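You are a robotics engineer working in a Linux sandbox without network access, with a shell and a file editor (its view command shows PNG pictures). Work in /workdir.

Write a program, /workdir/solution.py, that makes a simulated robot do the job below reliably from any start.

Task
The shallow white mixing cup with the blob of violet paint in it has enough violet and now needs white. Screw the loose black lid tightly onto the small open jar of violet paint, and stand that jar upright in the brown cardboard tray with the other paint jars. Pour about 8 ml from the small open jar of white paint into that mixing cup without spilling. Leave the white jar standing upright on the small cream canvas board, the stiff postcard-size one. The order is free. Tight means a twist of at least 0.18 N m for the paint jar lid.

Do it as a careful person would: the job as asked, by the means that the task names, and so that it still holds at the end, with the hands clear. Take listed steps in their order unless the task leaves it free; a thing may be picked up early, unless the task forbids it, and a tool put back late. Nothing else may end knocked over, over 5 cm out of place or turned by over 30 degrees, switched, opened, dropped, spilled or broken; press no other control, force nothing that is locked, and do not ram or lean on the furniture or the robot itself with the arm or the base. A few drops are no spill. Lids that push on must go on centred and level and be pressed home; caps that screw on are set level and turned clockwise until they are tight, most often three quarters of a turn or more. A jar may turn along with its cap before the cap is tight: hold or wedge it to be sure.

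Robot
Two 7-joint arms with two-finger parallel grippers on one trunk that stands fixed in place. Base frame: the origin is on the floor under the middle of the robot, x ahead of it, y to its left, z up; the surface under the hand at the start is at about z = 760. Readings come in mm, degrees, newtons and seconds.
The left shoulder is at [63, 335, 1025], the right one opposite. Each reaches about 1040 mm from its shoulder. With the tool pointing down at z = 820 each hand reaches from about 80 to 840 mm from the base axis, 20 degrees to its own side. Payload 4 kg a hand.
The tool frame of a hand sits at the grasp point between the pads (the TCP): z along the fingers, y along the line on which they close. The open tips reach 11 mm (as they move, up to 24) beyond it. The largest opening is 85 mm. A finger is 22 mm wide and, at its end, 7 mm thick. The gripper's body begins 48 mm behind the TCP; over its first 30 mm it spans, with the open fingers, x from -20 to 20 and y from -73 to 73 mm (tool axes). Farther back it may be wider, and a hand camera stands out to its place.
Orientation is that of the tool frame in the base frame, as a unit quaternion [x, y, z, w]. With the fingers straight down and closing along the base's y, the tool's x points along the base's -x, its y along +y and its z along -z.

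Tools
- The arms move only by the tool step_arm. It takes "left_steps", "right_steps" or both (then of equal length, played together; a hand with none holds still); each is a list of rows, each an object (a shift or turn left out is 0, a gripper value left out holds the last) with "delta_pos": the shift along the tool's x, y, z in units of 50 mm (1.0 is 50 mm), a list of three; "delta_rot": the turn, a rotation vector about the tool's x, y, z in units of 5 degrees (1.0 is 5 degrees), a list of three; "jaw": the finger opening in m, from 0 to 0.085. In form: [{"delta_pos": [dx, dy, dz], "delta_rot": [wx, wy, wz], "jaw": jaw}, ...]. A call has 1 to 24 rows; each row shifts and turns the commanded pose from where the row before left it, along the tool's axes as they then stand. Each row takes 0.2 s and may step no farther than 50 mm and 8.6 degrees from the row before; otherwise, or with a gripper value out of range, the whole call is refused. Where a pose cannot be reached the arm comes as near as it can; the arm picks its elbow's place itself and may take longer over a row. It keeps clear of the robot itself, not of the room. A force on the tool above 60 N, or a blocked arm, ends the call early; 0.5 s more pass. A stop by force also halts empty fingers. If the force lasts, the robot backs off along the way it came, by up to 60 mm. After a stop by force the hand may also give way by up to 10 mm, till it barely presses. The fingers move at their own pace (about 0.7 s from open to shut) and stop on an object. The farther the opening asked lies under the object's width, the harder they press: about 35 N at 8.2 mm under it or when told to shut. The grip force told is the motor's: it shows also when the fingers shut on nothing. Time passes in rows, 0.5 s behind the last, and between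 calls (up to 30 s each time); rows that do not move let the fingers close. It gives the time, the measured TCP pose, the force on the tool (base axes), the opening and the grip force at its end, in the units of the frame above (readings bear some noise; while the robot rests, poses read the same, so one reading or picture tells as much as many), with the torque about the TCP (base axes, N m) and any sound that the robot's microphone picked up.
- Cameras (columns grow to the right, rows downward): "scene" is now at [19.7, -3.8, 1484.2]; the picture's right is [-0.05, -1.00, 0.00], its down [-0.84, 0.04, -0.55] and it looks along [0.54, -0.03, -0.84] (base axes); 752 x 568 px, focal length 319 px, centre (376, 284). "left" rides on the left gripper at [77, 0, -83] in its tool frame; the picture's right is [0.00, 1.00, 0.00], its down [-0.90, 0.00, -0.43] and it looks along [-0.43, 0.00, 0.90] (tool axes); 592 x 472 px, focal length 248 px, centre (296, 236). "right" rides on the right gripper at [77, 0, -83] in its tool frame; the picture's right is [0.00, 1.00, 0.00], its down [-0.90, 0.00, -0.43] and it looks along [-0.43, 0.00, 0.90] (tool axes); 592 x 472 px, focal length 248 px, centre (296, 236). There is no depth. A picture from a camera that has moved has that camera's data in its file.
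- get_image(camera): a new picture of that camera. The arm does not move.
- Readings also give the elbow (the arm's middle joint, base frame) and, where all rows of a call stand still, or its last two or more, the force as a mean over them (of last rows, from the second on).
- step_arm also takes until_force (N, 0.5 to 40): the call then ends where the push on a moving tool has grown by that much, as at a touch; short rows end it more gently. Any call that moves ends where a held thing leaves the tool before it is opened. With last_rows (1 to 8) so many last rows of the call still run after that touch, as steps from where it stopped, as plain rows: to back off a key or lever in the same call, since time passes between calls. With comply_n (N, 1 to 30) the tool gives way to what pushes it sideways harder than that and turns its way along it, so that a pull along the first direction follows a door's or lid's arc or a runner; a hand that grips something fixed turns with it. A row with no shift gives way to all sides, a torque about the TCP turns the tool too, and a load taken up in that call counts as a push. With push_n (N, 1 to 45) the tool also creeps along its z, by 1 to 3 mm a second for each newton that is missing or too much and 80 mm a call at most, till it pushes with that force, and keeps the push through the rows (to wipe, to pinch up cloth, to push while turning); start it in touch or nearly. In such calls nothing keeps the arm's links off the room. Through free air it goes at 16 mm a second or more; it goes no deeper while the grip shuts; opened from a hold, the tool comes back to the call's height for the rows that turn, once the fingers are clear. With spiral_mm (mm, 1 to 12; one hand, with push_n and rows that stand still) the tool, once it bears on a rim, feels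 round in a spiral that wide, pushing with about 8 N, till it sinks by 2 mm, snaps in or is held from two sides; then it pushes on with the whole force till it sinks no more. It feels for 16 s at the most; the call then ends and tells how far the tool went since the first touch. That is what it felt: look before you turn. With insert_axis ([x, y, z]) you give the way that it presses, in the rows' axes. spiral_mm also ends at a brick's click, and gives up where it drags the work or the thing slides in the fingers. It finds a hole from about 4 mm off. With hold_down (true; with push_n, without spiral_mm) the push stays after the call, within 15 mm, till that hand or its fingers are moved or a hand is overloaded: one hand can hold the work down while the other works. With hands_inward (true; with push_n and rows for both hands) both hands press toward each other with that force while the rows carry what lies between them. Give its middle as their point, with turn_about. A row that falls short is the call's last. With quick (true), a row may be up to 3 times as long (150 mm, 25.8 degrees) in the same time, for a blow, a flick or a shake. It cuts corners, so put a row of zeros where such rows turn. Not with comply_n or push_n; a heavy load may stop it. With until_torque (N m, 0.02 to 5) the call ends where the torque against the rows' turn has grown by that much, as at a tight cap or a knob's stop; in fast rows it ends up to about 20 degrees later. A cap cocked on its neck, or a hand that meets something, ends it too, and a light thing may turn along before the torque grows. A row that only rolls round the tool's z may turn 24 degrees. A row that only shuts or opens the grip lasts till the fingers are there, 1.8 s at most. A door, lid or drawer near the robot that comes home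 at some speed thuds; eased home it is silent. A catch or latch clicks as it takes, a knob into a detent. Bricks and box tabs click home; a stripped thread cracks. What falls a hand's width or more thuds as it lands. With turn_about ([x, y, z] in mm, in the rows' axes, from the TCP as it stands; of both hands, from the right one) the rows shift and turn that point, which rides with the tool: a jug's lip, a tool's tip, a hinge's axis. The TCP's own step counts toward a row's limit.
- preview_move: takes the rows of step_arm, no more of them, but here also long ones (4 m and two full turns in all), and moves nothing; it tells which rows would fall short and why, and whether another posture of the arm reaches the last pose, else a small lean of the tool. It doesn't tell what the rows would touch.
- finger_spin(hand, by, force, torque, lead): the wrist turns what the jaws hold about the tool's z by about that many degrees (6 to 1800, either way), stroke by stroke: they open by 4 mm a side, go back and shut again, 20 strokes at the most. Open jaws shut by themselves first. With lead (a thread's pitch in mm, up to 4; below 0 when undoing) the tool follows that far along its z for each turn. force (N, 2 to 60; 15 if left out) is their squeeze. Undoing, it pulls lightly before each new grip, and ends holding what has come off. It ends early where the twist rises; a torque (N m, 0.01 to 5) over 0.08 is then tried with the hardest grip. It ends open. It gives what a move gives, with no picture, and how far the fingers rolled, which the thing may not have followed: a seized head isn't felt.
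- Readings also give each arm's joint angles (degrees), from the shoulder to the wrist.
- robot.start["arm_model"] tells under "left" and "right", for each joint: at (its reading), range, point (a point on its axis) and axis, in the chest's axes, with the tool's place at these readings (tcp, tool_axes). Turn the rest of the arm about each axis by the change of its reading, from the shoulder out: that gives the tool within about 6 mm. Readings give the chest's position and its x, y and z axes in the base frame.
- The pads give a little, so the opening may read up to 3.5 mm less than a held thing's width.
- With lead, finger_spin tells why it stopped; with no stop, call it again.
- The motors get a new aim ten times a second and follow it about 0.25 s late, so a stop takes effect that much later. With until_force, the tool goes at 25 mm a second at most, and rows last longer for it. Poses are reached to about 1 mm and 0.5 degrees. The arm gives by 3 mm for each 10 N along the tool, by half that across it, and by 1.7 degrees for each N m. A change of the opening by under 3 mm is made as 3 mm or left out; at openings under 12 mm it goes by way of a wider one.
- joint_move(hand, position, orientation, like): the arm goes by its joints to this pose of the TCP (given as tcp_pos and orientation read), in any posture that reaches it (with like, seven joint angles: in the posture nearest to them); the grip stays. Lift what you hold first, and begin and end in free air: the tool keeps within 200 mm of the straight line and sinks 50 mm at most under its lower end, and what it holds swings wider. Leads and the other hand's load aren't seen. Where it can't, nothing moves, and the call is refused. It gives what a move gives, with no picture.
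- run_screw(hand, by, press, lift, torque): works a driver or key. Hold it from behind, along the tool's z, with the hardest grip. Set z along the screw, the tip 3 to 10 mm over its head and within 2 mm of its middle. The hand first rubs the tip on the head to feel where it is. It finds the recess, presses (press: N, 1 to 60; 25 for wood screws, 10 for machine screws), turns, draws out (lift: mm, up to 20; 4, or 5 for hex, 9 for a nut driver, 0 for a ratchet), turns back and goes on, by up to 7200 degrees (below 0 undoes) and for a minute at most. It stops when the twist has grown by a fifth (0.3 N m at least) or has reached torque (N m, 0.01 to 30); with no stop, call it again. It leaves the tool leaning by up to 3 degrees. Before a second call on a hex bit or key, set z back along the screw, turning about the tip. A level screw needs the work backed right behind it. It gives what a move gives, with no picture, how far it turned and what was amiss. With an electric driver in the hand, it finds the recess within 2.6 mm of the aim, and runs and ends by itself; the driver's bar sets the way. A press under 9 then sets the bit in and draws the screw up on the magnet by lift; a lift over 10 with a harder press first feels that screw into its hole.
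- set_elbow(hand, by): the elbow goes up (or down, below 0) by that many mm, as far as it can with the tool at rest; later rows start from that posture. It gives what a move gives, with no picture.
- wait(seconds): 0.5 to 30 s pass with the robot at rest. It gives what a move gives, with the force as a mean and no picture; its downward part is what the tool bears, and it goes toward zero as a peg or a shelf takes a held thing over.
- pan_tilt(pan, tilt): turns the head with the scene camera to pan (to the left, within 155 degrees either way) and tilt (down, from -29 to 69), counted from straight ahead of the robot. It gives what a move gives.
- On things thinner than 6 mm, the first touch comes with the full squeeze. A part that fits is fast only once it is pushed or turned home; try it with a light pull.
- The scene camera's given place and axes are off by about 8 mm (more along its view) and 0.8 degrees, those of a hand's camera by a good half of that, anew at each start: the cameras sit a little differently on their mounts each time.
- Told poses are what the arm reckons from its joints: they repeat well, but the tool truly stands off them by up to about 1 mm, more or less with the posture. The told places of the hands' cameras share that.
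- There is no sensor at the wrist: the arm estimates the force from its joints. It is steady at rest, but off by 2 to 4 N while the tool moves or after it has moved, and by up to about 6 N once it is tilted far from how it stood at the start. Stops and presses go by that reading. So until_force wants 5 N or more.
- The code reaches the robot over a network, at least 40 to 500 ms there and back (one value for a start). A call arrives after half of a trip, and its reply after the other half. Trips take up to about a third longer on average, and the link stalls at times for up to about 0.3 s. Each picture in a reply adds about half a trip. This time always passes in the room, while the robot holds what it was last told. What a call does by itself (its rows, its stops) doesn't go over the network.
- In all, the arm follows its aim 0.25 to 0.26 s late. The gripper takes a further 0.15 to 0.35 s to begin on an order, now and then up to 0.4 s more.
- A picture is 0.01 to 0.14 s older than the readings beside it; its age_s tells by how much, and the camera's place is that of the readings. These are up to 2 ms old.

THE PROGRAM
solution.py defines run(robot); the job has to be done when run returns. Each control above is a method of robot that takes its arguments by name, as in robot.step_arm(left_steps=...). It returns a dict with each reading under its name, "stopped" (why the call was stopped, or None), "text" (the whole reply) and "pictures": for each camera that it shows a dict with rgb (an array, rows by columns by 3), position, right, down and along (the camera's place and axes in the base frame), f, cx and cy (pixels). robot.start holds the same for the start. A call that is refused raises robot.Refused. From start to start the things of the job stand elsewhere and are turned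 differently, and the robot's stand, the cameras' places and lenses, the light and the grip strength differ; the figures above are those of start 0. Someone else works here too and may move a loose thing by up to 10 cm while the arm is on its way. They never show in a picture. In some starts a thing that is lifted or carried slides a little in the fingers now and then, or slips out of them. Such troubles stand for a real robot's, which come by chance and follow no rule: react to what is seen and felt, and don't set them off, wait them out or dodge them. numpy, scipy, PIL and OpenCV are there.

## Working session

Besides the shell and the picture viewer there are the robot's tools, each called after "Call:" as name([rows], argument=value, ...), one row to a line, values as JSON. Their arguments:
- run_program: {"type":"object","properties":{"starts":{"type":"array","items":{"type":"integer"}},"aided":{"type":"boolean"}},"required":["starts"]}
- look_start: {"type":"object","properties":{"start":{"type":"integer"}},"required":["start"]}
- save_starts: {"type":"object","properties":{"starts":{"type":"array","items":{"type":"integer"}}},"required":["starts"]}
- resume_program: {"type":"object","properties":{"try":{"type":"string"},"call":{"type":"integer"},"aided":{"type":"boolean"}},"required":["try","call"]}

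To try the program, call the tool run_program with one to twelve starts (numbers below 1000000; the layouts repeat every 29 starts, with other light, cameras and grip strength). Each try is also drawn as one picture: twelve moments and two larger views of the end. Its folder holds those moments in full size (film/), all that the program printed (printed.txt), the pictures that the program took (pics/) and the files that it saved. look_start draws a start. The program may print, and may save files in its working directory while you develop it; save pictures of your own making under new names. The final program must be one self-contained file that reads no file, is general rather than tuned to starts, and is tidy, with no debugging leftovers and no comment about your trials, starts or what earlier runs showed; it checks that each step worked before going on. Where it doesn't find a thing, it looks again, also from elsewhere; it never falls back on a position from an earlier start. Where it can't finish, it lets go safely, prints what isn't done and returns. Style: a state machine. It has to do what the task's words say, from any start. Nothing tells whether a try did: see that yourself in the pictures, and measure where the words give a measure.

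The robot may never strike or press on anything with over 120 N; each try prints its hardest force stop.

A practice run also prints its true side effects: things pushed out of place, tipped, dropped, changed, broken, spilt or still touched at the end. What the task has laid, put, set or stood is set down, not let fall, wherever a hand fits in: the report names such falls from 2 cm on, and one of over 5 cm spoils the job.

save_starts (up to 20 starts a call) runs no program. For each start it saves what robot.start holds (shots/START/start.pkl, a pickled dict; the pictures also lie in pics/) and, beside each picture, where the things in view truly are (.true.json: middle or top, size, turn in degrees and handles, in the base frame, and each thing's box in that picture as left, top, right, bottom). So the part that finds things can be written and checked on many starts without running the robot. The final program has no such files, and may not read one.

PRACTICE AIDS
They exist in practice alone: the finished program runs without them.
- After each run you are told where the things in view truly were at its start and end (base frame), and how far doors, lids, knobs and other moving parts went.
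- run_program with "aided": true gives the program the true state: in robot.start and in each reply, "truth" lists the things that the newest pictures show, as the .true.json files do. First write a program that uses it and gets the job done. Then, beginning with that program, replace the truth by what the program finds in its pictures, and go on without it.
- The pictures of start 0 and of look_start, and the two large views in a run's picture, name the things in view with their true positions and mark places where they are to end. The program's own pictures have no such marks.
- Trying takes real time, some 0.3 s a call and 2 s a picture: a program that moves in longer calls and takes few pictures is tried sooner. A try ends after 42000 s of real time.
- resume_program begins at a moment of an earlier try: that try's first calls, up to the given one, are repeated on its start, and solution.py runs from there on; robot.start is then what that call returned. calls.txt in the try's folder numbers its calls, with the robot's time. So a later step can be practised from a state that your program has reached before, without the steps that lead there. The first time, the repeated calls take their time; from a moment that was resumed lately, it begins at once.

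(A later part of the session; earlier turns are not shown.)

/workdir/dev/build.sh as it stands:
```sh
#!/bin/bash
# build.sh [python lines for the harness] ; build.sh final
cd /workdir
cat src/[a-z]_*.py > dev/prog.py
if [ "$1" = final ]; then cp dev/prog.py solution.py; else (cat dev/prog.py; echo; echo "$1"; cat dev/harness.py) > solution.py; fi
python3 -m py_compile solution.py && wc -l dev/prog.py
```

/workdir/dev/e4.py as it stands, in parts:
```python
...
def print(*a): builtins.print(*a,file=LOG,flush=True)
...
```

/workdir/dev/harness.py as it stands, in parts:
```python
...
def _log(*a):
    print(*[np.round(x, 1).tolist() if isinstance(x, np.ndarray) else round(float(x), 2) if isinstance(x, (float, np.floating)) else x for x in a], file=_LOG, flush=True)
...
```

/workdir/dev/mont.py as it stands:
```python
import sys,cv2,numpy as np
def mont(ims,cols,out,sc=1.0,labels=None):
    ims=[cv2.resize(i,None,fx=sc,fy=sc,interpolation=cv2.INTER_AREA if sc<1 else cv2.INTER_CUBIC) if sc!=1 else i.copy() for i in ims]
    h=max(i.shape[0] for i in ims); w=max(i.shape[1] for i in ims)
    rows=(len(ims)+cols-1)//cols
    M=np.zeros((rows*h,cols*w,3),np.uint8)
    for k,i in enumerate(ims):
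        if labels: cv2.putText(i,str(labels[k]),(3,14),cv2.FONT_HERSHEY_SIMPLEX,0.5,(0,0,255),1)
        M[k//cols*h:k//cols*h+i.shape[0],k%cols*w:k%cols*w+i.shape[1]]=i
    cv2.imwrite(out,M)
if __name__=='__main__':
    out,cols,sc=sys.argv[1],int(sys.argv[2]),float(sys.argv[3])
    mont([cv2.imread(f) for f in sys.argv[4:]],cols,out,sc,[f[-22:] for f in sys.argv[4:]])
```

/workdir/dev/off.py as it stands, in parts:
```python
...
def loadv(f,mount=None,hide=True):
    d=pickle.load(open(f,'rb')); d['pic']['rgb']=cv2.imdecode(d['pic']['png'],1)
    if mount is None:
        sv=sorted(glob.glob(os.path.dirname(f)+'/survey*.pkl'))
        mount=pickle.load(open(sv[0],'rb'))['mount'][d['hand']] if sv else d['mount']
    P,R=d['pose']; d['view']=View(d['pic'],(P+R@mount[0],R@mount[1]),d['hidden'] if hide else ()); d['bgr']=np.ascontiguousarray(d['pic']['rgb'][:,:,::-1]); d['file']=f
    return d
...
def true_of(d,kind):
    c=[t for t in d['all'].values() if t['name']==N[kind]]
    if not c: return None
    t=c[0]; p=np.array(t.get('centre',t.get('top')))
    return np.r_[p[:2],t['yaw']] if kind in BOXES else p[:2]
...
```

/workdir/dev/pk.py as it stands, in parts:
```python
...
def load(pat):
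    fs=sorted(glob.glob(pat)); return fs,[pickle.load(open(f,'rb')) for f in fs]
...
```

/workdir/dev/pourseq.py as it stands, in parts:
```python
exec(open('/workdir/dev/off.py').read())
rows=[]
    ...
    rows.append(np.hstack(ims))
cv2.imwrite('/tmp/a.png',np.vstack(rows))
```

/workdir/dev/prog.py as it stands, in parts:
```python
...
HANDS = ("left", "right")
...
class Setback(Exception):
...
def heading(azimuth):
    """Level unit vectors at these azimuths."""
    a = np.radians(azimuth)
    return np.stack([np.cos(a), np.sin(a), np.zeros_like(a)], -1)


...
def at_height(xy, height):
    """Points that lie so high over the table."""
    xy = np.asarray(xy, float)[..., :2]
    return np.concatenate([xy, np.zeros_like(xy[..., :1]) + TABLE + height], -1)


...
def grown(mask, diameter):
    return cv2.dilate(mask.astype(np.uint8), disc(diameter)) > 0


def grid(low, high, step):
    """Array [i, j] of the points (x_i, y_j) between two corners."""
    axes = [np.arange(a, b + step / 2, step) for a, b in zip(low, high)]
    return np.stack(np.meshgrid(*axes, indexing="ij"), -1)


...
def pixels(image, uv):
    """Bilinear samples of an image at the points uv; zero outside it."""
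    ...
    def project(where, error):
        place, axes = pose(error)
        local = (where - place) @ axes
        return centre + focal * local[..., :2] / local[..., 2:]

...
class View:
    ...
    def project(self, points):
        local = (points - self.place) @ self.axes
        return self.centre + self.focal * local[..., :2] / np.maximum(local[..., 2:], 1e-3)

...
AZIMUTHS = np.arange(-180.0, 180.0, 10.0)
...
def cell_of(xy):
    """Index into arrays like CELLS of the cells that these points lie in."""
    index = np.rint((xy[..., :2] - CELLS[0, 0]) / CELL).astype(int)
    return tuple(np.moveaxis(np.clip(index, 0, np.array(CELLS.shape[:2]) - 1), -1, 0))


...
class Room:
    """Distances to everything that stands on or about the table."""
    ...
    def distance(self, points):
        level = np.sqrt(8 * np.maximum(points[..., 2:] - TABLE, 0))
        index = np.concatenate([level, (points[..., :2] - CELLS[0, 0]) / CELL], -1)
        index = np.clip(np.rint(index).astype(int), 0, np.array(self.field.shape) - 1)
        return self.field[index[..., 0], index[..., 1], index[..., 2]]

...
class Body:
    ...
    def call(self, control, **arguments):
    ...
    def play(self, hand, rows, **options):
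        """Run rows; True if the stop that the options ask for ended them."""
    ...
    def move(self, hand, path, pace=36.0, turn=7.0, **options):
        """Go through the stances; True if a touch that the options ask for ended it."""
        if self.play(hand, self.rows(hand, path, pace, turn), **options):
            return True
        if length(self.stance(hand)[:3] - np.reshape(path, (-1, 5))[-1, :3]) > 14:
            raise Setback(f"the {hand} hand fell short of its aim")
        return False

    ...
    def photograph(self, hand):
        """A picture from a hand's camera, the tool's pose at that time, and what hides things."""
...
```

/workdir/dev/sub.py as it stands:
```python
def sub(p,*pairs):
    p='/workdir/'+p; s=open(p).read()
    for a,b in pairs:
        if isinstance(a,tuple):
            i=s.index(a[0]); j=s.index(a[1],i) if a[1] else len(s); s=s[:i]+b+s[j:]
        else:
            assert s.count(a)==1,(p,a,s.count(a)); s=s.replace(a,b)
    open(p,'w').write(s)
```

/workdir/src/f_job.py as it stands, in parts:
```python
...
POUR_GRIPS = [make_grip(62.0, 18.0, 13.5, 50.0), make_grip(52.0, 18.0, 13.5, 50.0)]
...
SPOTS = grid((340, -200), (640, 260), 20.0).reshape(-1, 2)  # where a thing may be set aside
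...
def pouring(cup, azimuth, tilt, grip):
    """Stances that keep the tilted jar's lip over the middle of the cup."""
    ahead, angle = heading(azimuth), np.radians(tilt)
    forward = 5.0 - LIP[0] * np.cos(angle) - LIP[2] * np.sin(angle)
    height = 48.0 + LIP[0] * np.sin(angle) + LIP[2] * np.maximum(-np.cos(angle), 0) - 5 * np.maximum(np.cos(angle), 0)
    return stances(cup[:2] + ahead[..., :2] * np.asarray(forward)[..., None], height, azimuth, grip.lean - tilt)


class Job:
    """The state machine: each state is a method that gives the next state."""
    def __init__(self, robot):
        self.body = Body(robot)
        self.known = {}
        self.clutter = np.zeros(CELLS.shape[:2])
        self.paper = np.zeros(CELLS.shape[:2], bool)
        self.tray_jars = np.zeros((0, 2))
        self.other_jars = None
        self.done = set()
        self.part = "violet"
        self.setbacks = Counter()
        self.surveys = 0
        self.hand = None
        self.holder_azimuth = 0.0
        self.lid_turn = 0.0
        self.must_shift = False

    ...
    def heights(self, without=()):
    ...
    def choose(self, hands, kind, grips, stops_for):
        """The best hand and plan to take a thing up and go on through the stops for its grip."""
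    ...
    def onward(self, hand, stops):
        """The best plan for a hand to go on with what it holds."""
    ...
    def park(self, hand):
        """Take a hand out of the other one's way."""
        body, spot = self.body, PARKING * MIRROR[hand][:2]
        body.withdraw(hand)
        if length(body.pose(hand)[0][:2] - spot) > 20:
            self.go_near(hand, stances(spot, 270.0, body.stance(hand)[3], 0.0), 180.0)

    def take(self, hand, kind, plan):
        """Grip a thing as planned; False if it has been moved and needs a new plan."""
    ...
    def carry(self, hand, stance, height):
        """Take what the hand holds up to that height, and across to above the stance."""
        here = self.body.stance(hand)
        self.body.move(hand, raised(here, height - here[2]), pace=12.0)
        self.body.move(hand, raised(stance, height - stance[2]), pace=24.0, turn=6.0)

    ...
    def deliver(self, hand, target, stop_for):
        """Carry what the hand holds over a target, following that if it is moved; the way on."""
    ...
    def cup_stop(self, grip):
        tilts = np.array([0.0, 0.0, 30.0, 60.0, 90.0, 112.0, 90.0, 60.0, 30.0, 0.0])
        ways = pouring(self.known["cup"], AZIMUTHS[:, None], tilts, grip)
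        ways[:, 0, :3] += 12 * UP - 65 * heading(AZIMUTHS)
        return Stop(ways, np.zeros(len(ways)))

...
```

```bash
cd /workdir && python3 - <<'E'
import pickle,glob
f=sorted(glob.glob('runs/012_start17/v*_pour.pkl'))
for x in (f[0],f[-1]):
    d=pickle.load(open(x,'rb'))
    for t in d['truth']:
        if t['name'] in('mixing cup','white paint jar'): print(t)
E
sed -n '/STATE pour/,/STATE place_white/p' runs/012_start17/log.txt | cut -c1-260
```

```text
{'name': 'white paint jar', 'centre': [332.0, 272.0, 779.0], 'size': [31.0, 31.0, 38.0], 'yaw': 43.0, 'tilt': 0, 'foot_top_z': [760.0, 798.0]}
{'name': 'mixing cup', 'centre': [426.0, 46.0, 775.0], 'size': [85.0, 85.0, 30.0], 'yaw': -176.0, 'tilt': 0, 'foot_top_z': [760.0, 790.0]}
{'name': 'white paint jar', 'centre': [474.0, -10.0, 833.0], 'size': [31.0, 31.0, 38.0], 'yaw': 53.0, 'tilt': 0, 'foot_top_z': [814.0, 852.0]}
{'name': 'mixing cup', 'centre': [426.0, 46.0, 775.0], 'size': [85.0, 85.0, 30.0], 'yaw': -176.0, 'tilt': 0, 'foot_top_z': [760.0, 790.0]}
STATE pour 363.0 real 537
  pic 20 right ('white ', [332.0, 272.0, 779.0], 43.0, 0)
  plan 52.0 white cost 1.92 [451.2, -92.8, 15.0, 100.0, 52.0] [473.1, -10.1, 55.0, 130.0, 52.0] [55.0, 55.0]  0.2s
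   . 365.4 step_ r 5  [330.7, 271.6, 54.6, 120.1, 51.9] w 30.2 28.6 F [-1.7, 1.0, -1.2] Tz 0.0 0.31 q [19, 66, -48, 83, -15, 31, 93] HELD white [-1.3, -0.8, -0.6] 1
   . 369.3 step_ r 16  [450.4, -93.1, 55.3, 99.8, 52.1] w 30.2 28.8 F [0.3, 1.0, 0.3] Tz -0.11 0.54 q [-35, 62, -53, 108, -12, 34, 108] HELD white [-1.0, -0.4, -0.3] 1
  pic 21 right ('white ', [451.0, -93.0, 834.0], 23.0, 1)
  find cup 135.0 [426.9, 45.5] ERR [0.9, -0.5] 0.1s
  plan 52.0 white cost 1.19 [473.2, -9.7, 55.0, 130.0, 52.0] [55.3]  0.1s
   . 370.9 step_ r 1  [450.1, -92.7, 55.0, 99.9, 52.1] w 30.2 28.6 F [-0.4, 0.9, -0.1] Tz -0.11 0.47 q [-35, 62, -53, 108, -12, 34, 108] HELD white [-0.4, -0.7, -1.0] 1
   . 372.8 step_ r 6  [473.0, -9.8, 54.1, 129.9, 51.7] w 30.2 28.6 F [-1.3, 0.0, -1.1] Tz 0.0 0.25 q [-10, 69, -50, 73, -3, 68, 110] HELD white [-0.9, -0.7, -0.1] 1
  pic 22 right ('white ', [474.0, -10.0, 833.0], 53.0, 1)
   . 376.6 step_ r 13  [446.3, 23.7, 53.0, 129.9, 11.8] w 30.2 29.0 F [0.2, 0.0, -0.3] Tz -0.05 0.16 q [18, 46, -31, 87, 13, 52, 81] HELD white [-1.3, 0.1, -0.5] 40
  pic 23 right ('white ', [439.0, 33.0, 828.0], 50.0, 40)
   . 378.7 step_ r 5  [447.8, 20.6, 55.5, 130.4, -2.7] w 30.2 28.9 F [-0.3, -0.3, -2.0] Tz -0.06 0.24 q [32, 44, -22, 86, 22, 56, 69] HELD white [-1.1, -0.6, -0.6] 55
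   . 379.9 wait l 0 {'seconds': 0.5} [380.2, 499.7, 269.9, 220.4, -0.3] w 43.9 0.1 F [1.0, -1.4, 1.6] Tz -0.07 0.22 q [30, 17, 74, 102, 163, -74, 8]
  pic 24 right ('white ', [439.0, 32.0, 827.0], 48.0, 55)
   . 382.0 step_ r 4  [449.7, 18.9, 56.8, 129.8, -13.0] w 30.2 28.3 F [-0.6, 0.0, -0.1] Tz -0.06 0.21 q [42, 44, -16, 85, 28, 59, 60] HELD white [-0.5, -1.0, -0.8] 65
   . 383.3 wait l 0 {'seconds': 0.5} [380.1, 499.8, 269.9, 220.4, -0.3] w 43.9 0.0 F [1.0, -1.4, 1.6] Tz -0.07 0.2 q [30, 17, 74, 102, 163, -74, 8]
  pic 25 right ('white ', [440.0, 31.0, 825.0], 45.0, 65)
   . 384.8 step_ r 2  [448.9, 19.3, 57.7, 129.8, -18.1] w 30.2 28.5 F [0.5, -0.4, 0.7] Tz -0.05 0.11 q [47, 45, -14, 84, 31, 61, 56] HELD white [-0.9, -0.4, -0.1] 70
   . 386.0 wait l 0 {'seconds': 0.5} [380.1, 499.8, 269.9, 220.4, -0.3] w 43.9 0.1 F [1.5, -1.2, 1.4] Tz -0.05 0.11 q [30, 17, 74, 102, 163, -74, 8]
  pic 26 right ('white ', [438.0, 32.0, 824.0], 44.0, 70)
   . 387.5 step_ r 2  [448.8, 19.1, 58.7, 130.4, -23.2] w 30.2 28.8 F [0.4, -1.8, 0.3] Tz -0.04 0.0 q [51, 47, -11, 83, 34, 64, 53] HELD white [-0.6, -0.8, -0.6] 75
   . 388.8 wait l 0 {'seconds': 0.5} [380.2, 499.7, 269.9, 220.4, -0.3] w 43.9 0.1 F [2.2, -2.3, 1.3] Tz -0.02 0.01 q [30, 17, 74, 102, 163, -74, 8]
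  pic 27 right ('white ', [438.0, 33.0, 824.0], 43.0, 75)
   . 390.3 step_ r 2  [449.3, 19.3, 58.7, 129.9, -28.0] w 30.2 29.0 F [0.5, -1.0, 0.2] Tz -0.01 0.11 q [54, 49, -9, 81, 36, 67, 50] HELD white [-1.2, -0.1, -0.8] 80
   . 391.5 wait l 0 {'seconds': 0.5} [380.2, 499.7, 269.9, 220.4, -0.3] w 43.9 0.1 F [2.1, -2.4, 1.3] Tz -0.03 0.11 q [30, 17, 74, 102, 163, -74, 8]
  pic 28 right ('white ', [438.0, 33.0, 823.0], 42.0, 80)
   . 393.1 step_ r 2  [448.8, 19.3, 59.4, 130.1, -32.9] w 30.2 29.1 F [0.4, -1.4, 0.7] Tz -0.03 0.13 q [58, 50, -7, 80, 38, 69, 46] HELD white [-1.0, -1.3, -0.6] 85
   . 394.4 wait l 0 {'seconds': 0.5} [380.2, 499.7, 269.9, 220.4, -0.3] w 43.9 0.1 F [2.2, -2.4, 1.3] Tz -0.05 0.17 q [30, 17, 74, 102, 163, -74, 8]
  pic 29 right ('white ', [438.0, 34.0, 822.0], 41.0, 85)
   . 395.9 step_ r 2  [448.4, 20.3, 59.8, 130.1, -38.1] w 30.2 28.8 F [1.0, -2.2, 1.3] Tz 0.08 0.1 q [61, 53, -5, 78, 40, 73, 45] HELD white [-1.2, -0.1, -1.2] 90
   . 397.1 wait l 0 {'seconds': 0.5} [380.2, 499.7, 269.9, 220.4, -0.3] w 43.9 0.1 F [1.1, -2.0, 0.9] Tz 0.09 0.04 q [30, 17, 74, 102, 163, -74, 8]
  pic 30 right ('white ', [437.0, 35.0, 821.0], 40.0, 90)
   . 398.7 step_ r 2  [447.9, 20.7, 62.9, 129.7, -41.9] w 30.2 28.6 F [0.8, -1.4, 0.1] Tz 0.09 0.21 q [64, 55, -4, 76, 41, 76, 43] HELD white [-1.3, -0.8, -1.1] 94
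   . 399.9 wait l 0 {'seconds': 0.5} [380.2, 499.7, 269.9, 220.4, -0.3] w 43.9 0.0 F [0.7, -1.2, 1.1] Tz 0.11 0.16 q [30, 17, 74, 102, 163, -74, 8]
  pic 31 right ('white ', [436.0, 35.0, 823.0], 38.0, 94)
   . 401.4 step_ r 2  [446.6, 21.1, 64.8, 129.8, -45.1] w 30.2 28.7 F [1.4, -1.8, 0.9] Tz 0.09 -0.03 q [66, 57, -3, 74, 42, 78, 42] HELD white [-0.5, -0.7, -0.1] 97
   . 402.7 wait l 0 {'seconds': 0.5} [380.2, 499.7, 269.9, 220.4, -0.3] w 43.9 0.1 F [0.6, -1.3, 1.1] Tz 0.08 -0.02 q [30, 17, 74, 102, 163, -74, 8]
  pic 32 right ('white ', [435.0, 36.0, 823.0], 38.0, 97)
   . 404.9 step_ r 5  [448.5, 19.4, 59.2, 130.3, -33.0] w 30.2 28.3 F [0.0, -2.9, -0.3] Tz 0.1 0.23 q [58, 50, -7, 80, 38, 70, 47] HELD white [-1.2, -0.7, -0.3] 85
   . 406.6 wait l 0 {'seconds': 1.0} [380.2, 499.7, 269.9, 220.4, -0.3] w 43.9 0.1 F [0.9, -1.0, 0.2] Tz 0.12 0.21 q [30, 17, 74, 102, 163, -74, 8]
  pic 33 right ('white ', [438.0, 34.0, 822.0], 41.0, 85)
   . 409.5 step_ r 9  [448.2, 19.5, 55.1, 129.9, -7.8] w 30.2 28.9 F [0.7, -0.7, -0.4] Tz -0.06 0.11 q [37, 44, -19, 86, 25, 57, 64] HELD white [-1.2, -0.3, -1.3] 60
   . 411.3 wait l 0 {'seconds': 1.0} [380.2, 499.7, 269.9, 220.4, -0.3] w 43.9 0.2 F [1.0, -2.4, 0.5] Tz -0.05 0.05 q [30, 17, 74, 102, 163, -74, 8]
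  pic 34 right ('white ', [439.0, 32.0, 826.0], 46.0, 60)
   . 414.8 step_ r 12  [431.8, 39.8, 43.8, 130.1, 52.0] w 30.2 29.4 F [-1.6, -0.1, -1.0] Tz 0.02 0.16 q [-7, 69, -50, 80, -4, 59, 108] HELD white [-1.4, -0.5, -0.8] 0
   . 416.6 step_ r 5  [473.3, -9.8, 54.7, 130.1, 52.0] w 30.2 29.1 F [-0.6, 0.7, -0.5] Tz 0.02 0.4 q [-10, 70, -50, 73, -3, 69, 110] HELD white [-0.7, -0.4, -0.7] 0
  pic 35 right ('white ', [474.0, -10.0, 833.0], 53.0, 0)
STATE place_white 416.6 real 829
```

```bash
cd /workdir && cat > dev/pool_view.py <<'E'
"""rectified views of the cup floor: pool_view.py height idx,idx runs..."""
exec(open('/workdir/dev/off.py').read())
h=float(sys.argv[1]); idx=[int(k) for k in sys.argv[2].split(',')]
rows=[]
for run in sys.argv[3:]:
    fs=sorted(glob.glob('runs/'+run+'/v*_pour.pkl'))[-15:]; ims=[]
    for f in [fs[k] for k in idx]:
        d=loadv(f); v=d['view']; cup=true_of(d,'cup'); az=d['stance'][3]
        g=grid((-45,-45),(45,45),0.3); a=heading(np.array([az+180,az-90]))[:,:2]
        xy=cup+g@a
        im=pixels(d['bgr'],v.project(at_height(xy,h))).copy()
        cv2.putText(im,'%d'%round(d['grip'][0]-d['stance'][4]),(3,14),0,.5,(0,0,255),1); ims.append(im)
    rows.append(np.hstack(ims))
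cv2.imwrite('/tmp/a.png',np.vstack(rows))
E
python3 dev/pool_view.py 3 0,1,2,3,13,14 012_start17 012_start19 012_start22 012_start25
```

```text
(no output)
```

View /tmp/a.png

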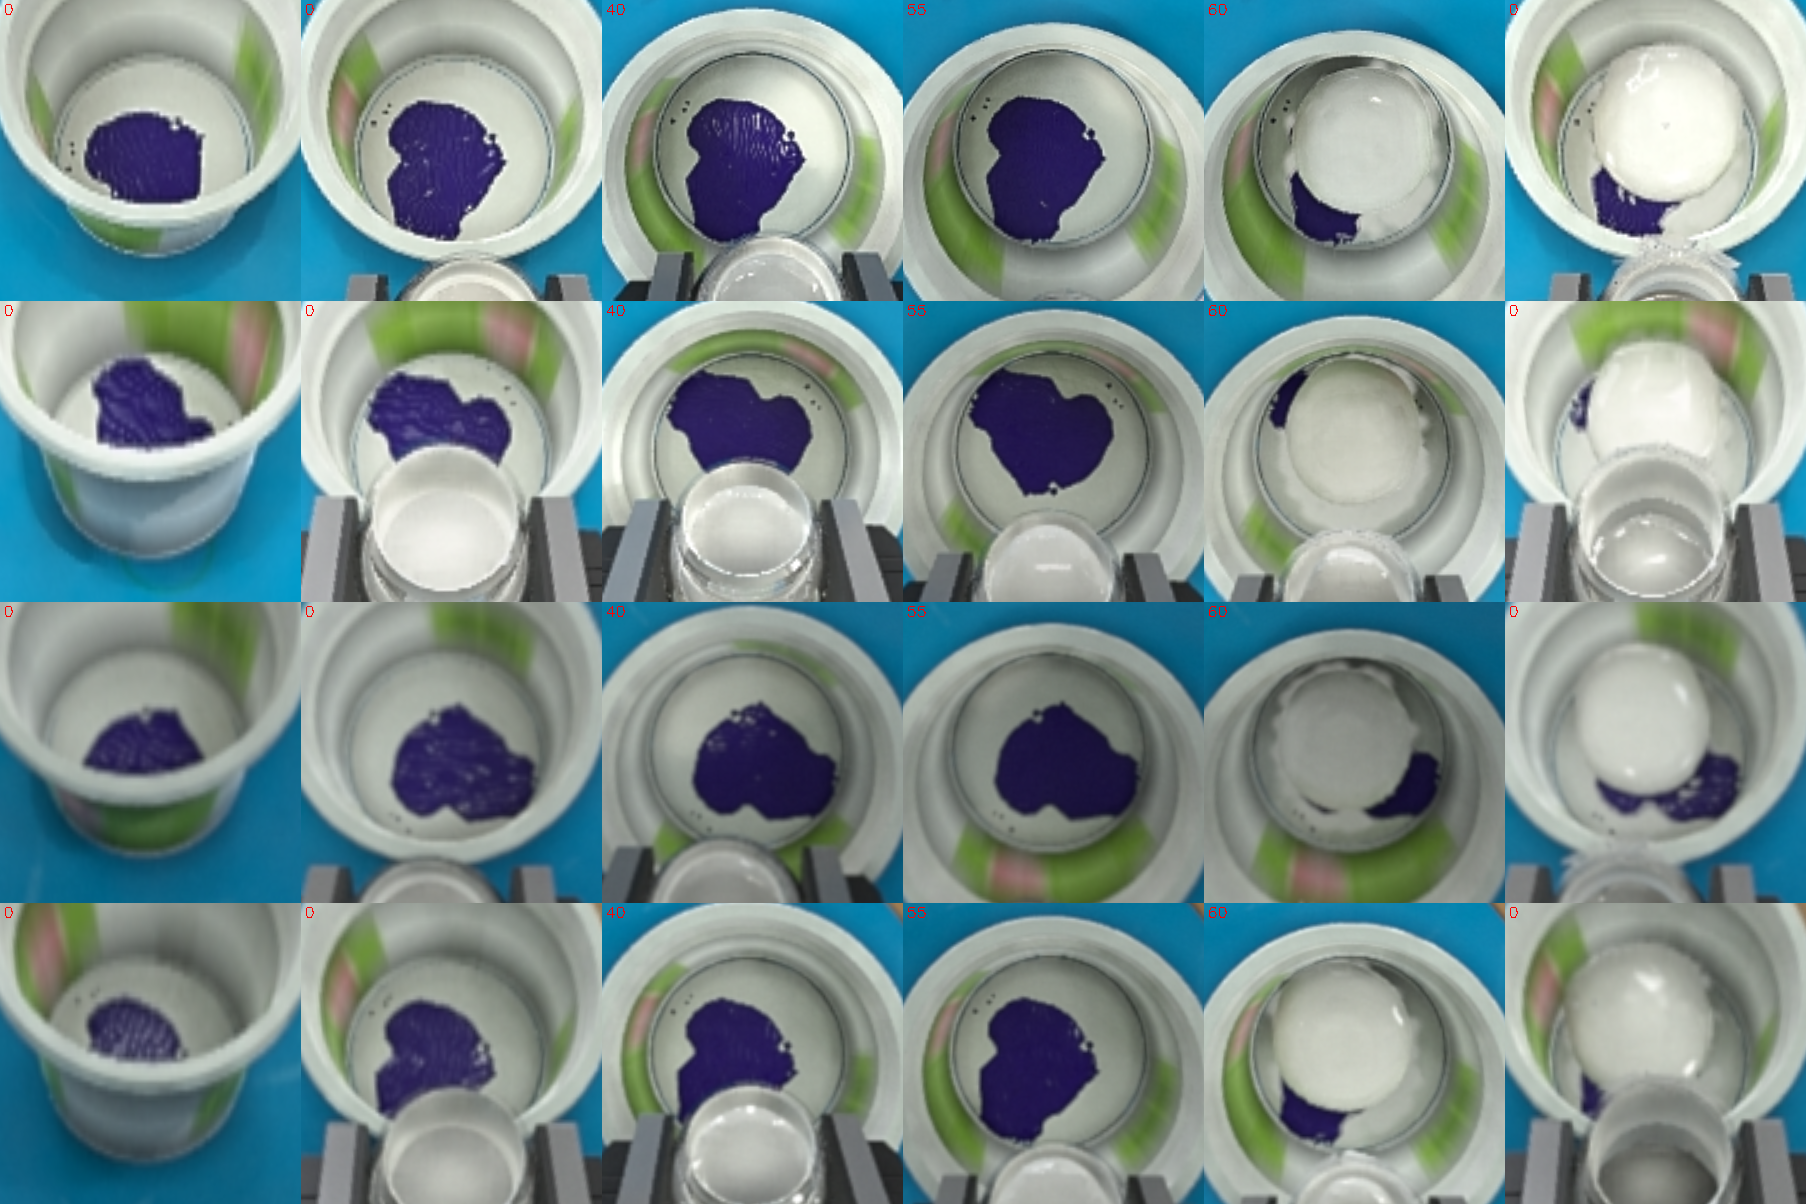

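```bash
cd /workdir && python3 - <<'E'
exec(open('/workdir/dev/sub.py').read())
sub('src/f_job.py',("        self.other_jars = None\n","        self.other_jars = np.inf\n"))
E
cat > dev/exp_pour.py <<'E'
_DONE=('tight','stowed'); _STOP_AFTER=('pour',)
_STAGES=[78,86,94,102,110]
def _pour(self):
    body, hand, grip = self.body, self.hand, self.body.grip[self.hand]
    stages=_STAGES
    if _TABLE:
        plan=self.onward(hand,[self.cup_stop(grip)]); self.carry(hand,plan.ways[0][0],plan.heights[0]); azimuth=plan.ways[0][0,3]
        stages=_STAGES[:2+int(abs(body.robot.start['left_tcp_pos'][0])*10)%4]
    else:
        azimuth = self.deliver(hand, "cup", self.cup_stop)[0, 3]
    def path(*t): return pouring(self.known['cup'], azimuth, np.array(t,float), grip)
    _log('POURAT', self.known['cup'], azimuth, stages)
    body.move(hand, path(0,20,40), 15., 6.); body.photograph(hand)
    body.move(hand, path(60), 15., 4.); body.photograph(hand)
    for tilt in stages:
        body.play(hand, body.rows(hand, path(tilt), 15., 5.)+[{}]*10)
        body.move(hand, path(60), 15., 5.)
        body.call('wait', seconds=1.0); body.photograph(hand)
        if not _TABLE:
            body.move(hand, path(40), 15., 5.); body.photograph(hand); body.move(hand, path(60), 15., 5.)
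        else:
            body.move(hand, path(40), 15., 5.); body.call('wait', seconds=0.5); body.move(hand, path(60), 15., 5.)
    body.call('wait', seconds=10.0); body.photograph(hand)
    body.move(hand, path(40,20,0), 15., 6.)
    body.move(hand, self.cup_stop(grip).ways[list(AZIMUTHS).index(azimuth), 0], pace=15.0); body.photograph(hand)
    self.done.add('poured')
Job.pour=_pour
_tw=Job.take_white
def _take_white(self):
    if _TABLE and not getattr(self,'_moved',None) is self.known:
        self.clutter=self.heights(without=['white','board','tray'])
        room=Room(self.heights()).distance(at_height(SPOTS,0))-200*grown(self.paper,17)[cell_of(SPOTS)]-np.maximum(abs(SPOTS[:,0]-480)-80,0)-np.maximum(abs(SPOTS[:,1])-120,0)*.3
        self.spot=SPOTS[room.argmax()]; del self.known['cup']; self._moved=self.known
    if _TABLE:
        for hand in HANDS: self.park(hand)
        self.known['cup']=self.spot
        self.hand, plan = self.choose(HANDS, "white", POUR_GRIPS, lambda g:[self.cup_stop(g)])
        del self.known['cup']
        if not self.take(self.hand,'white',plan): return self.take_white
        self.known['cup']=self.spot
        return self.pour
    return _tw(self)
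Job.take_white=_take_white
E
dev/build.sh "_TABLE=False
$(cat dev/exp_pour.py)"
```

```text
1579 dev/prog.py
```

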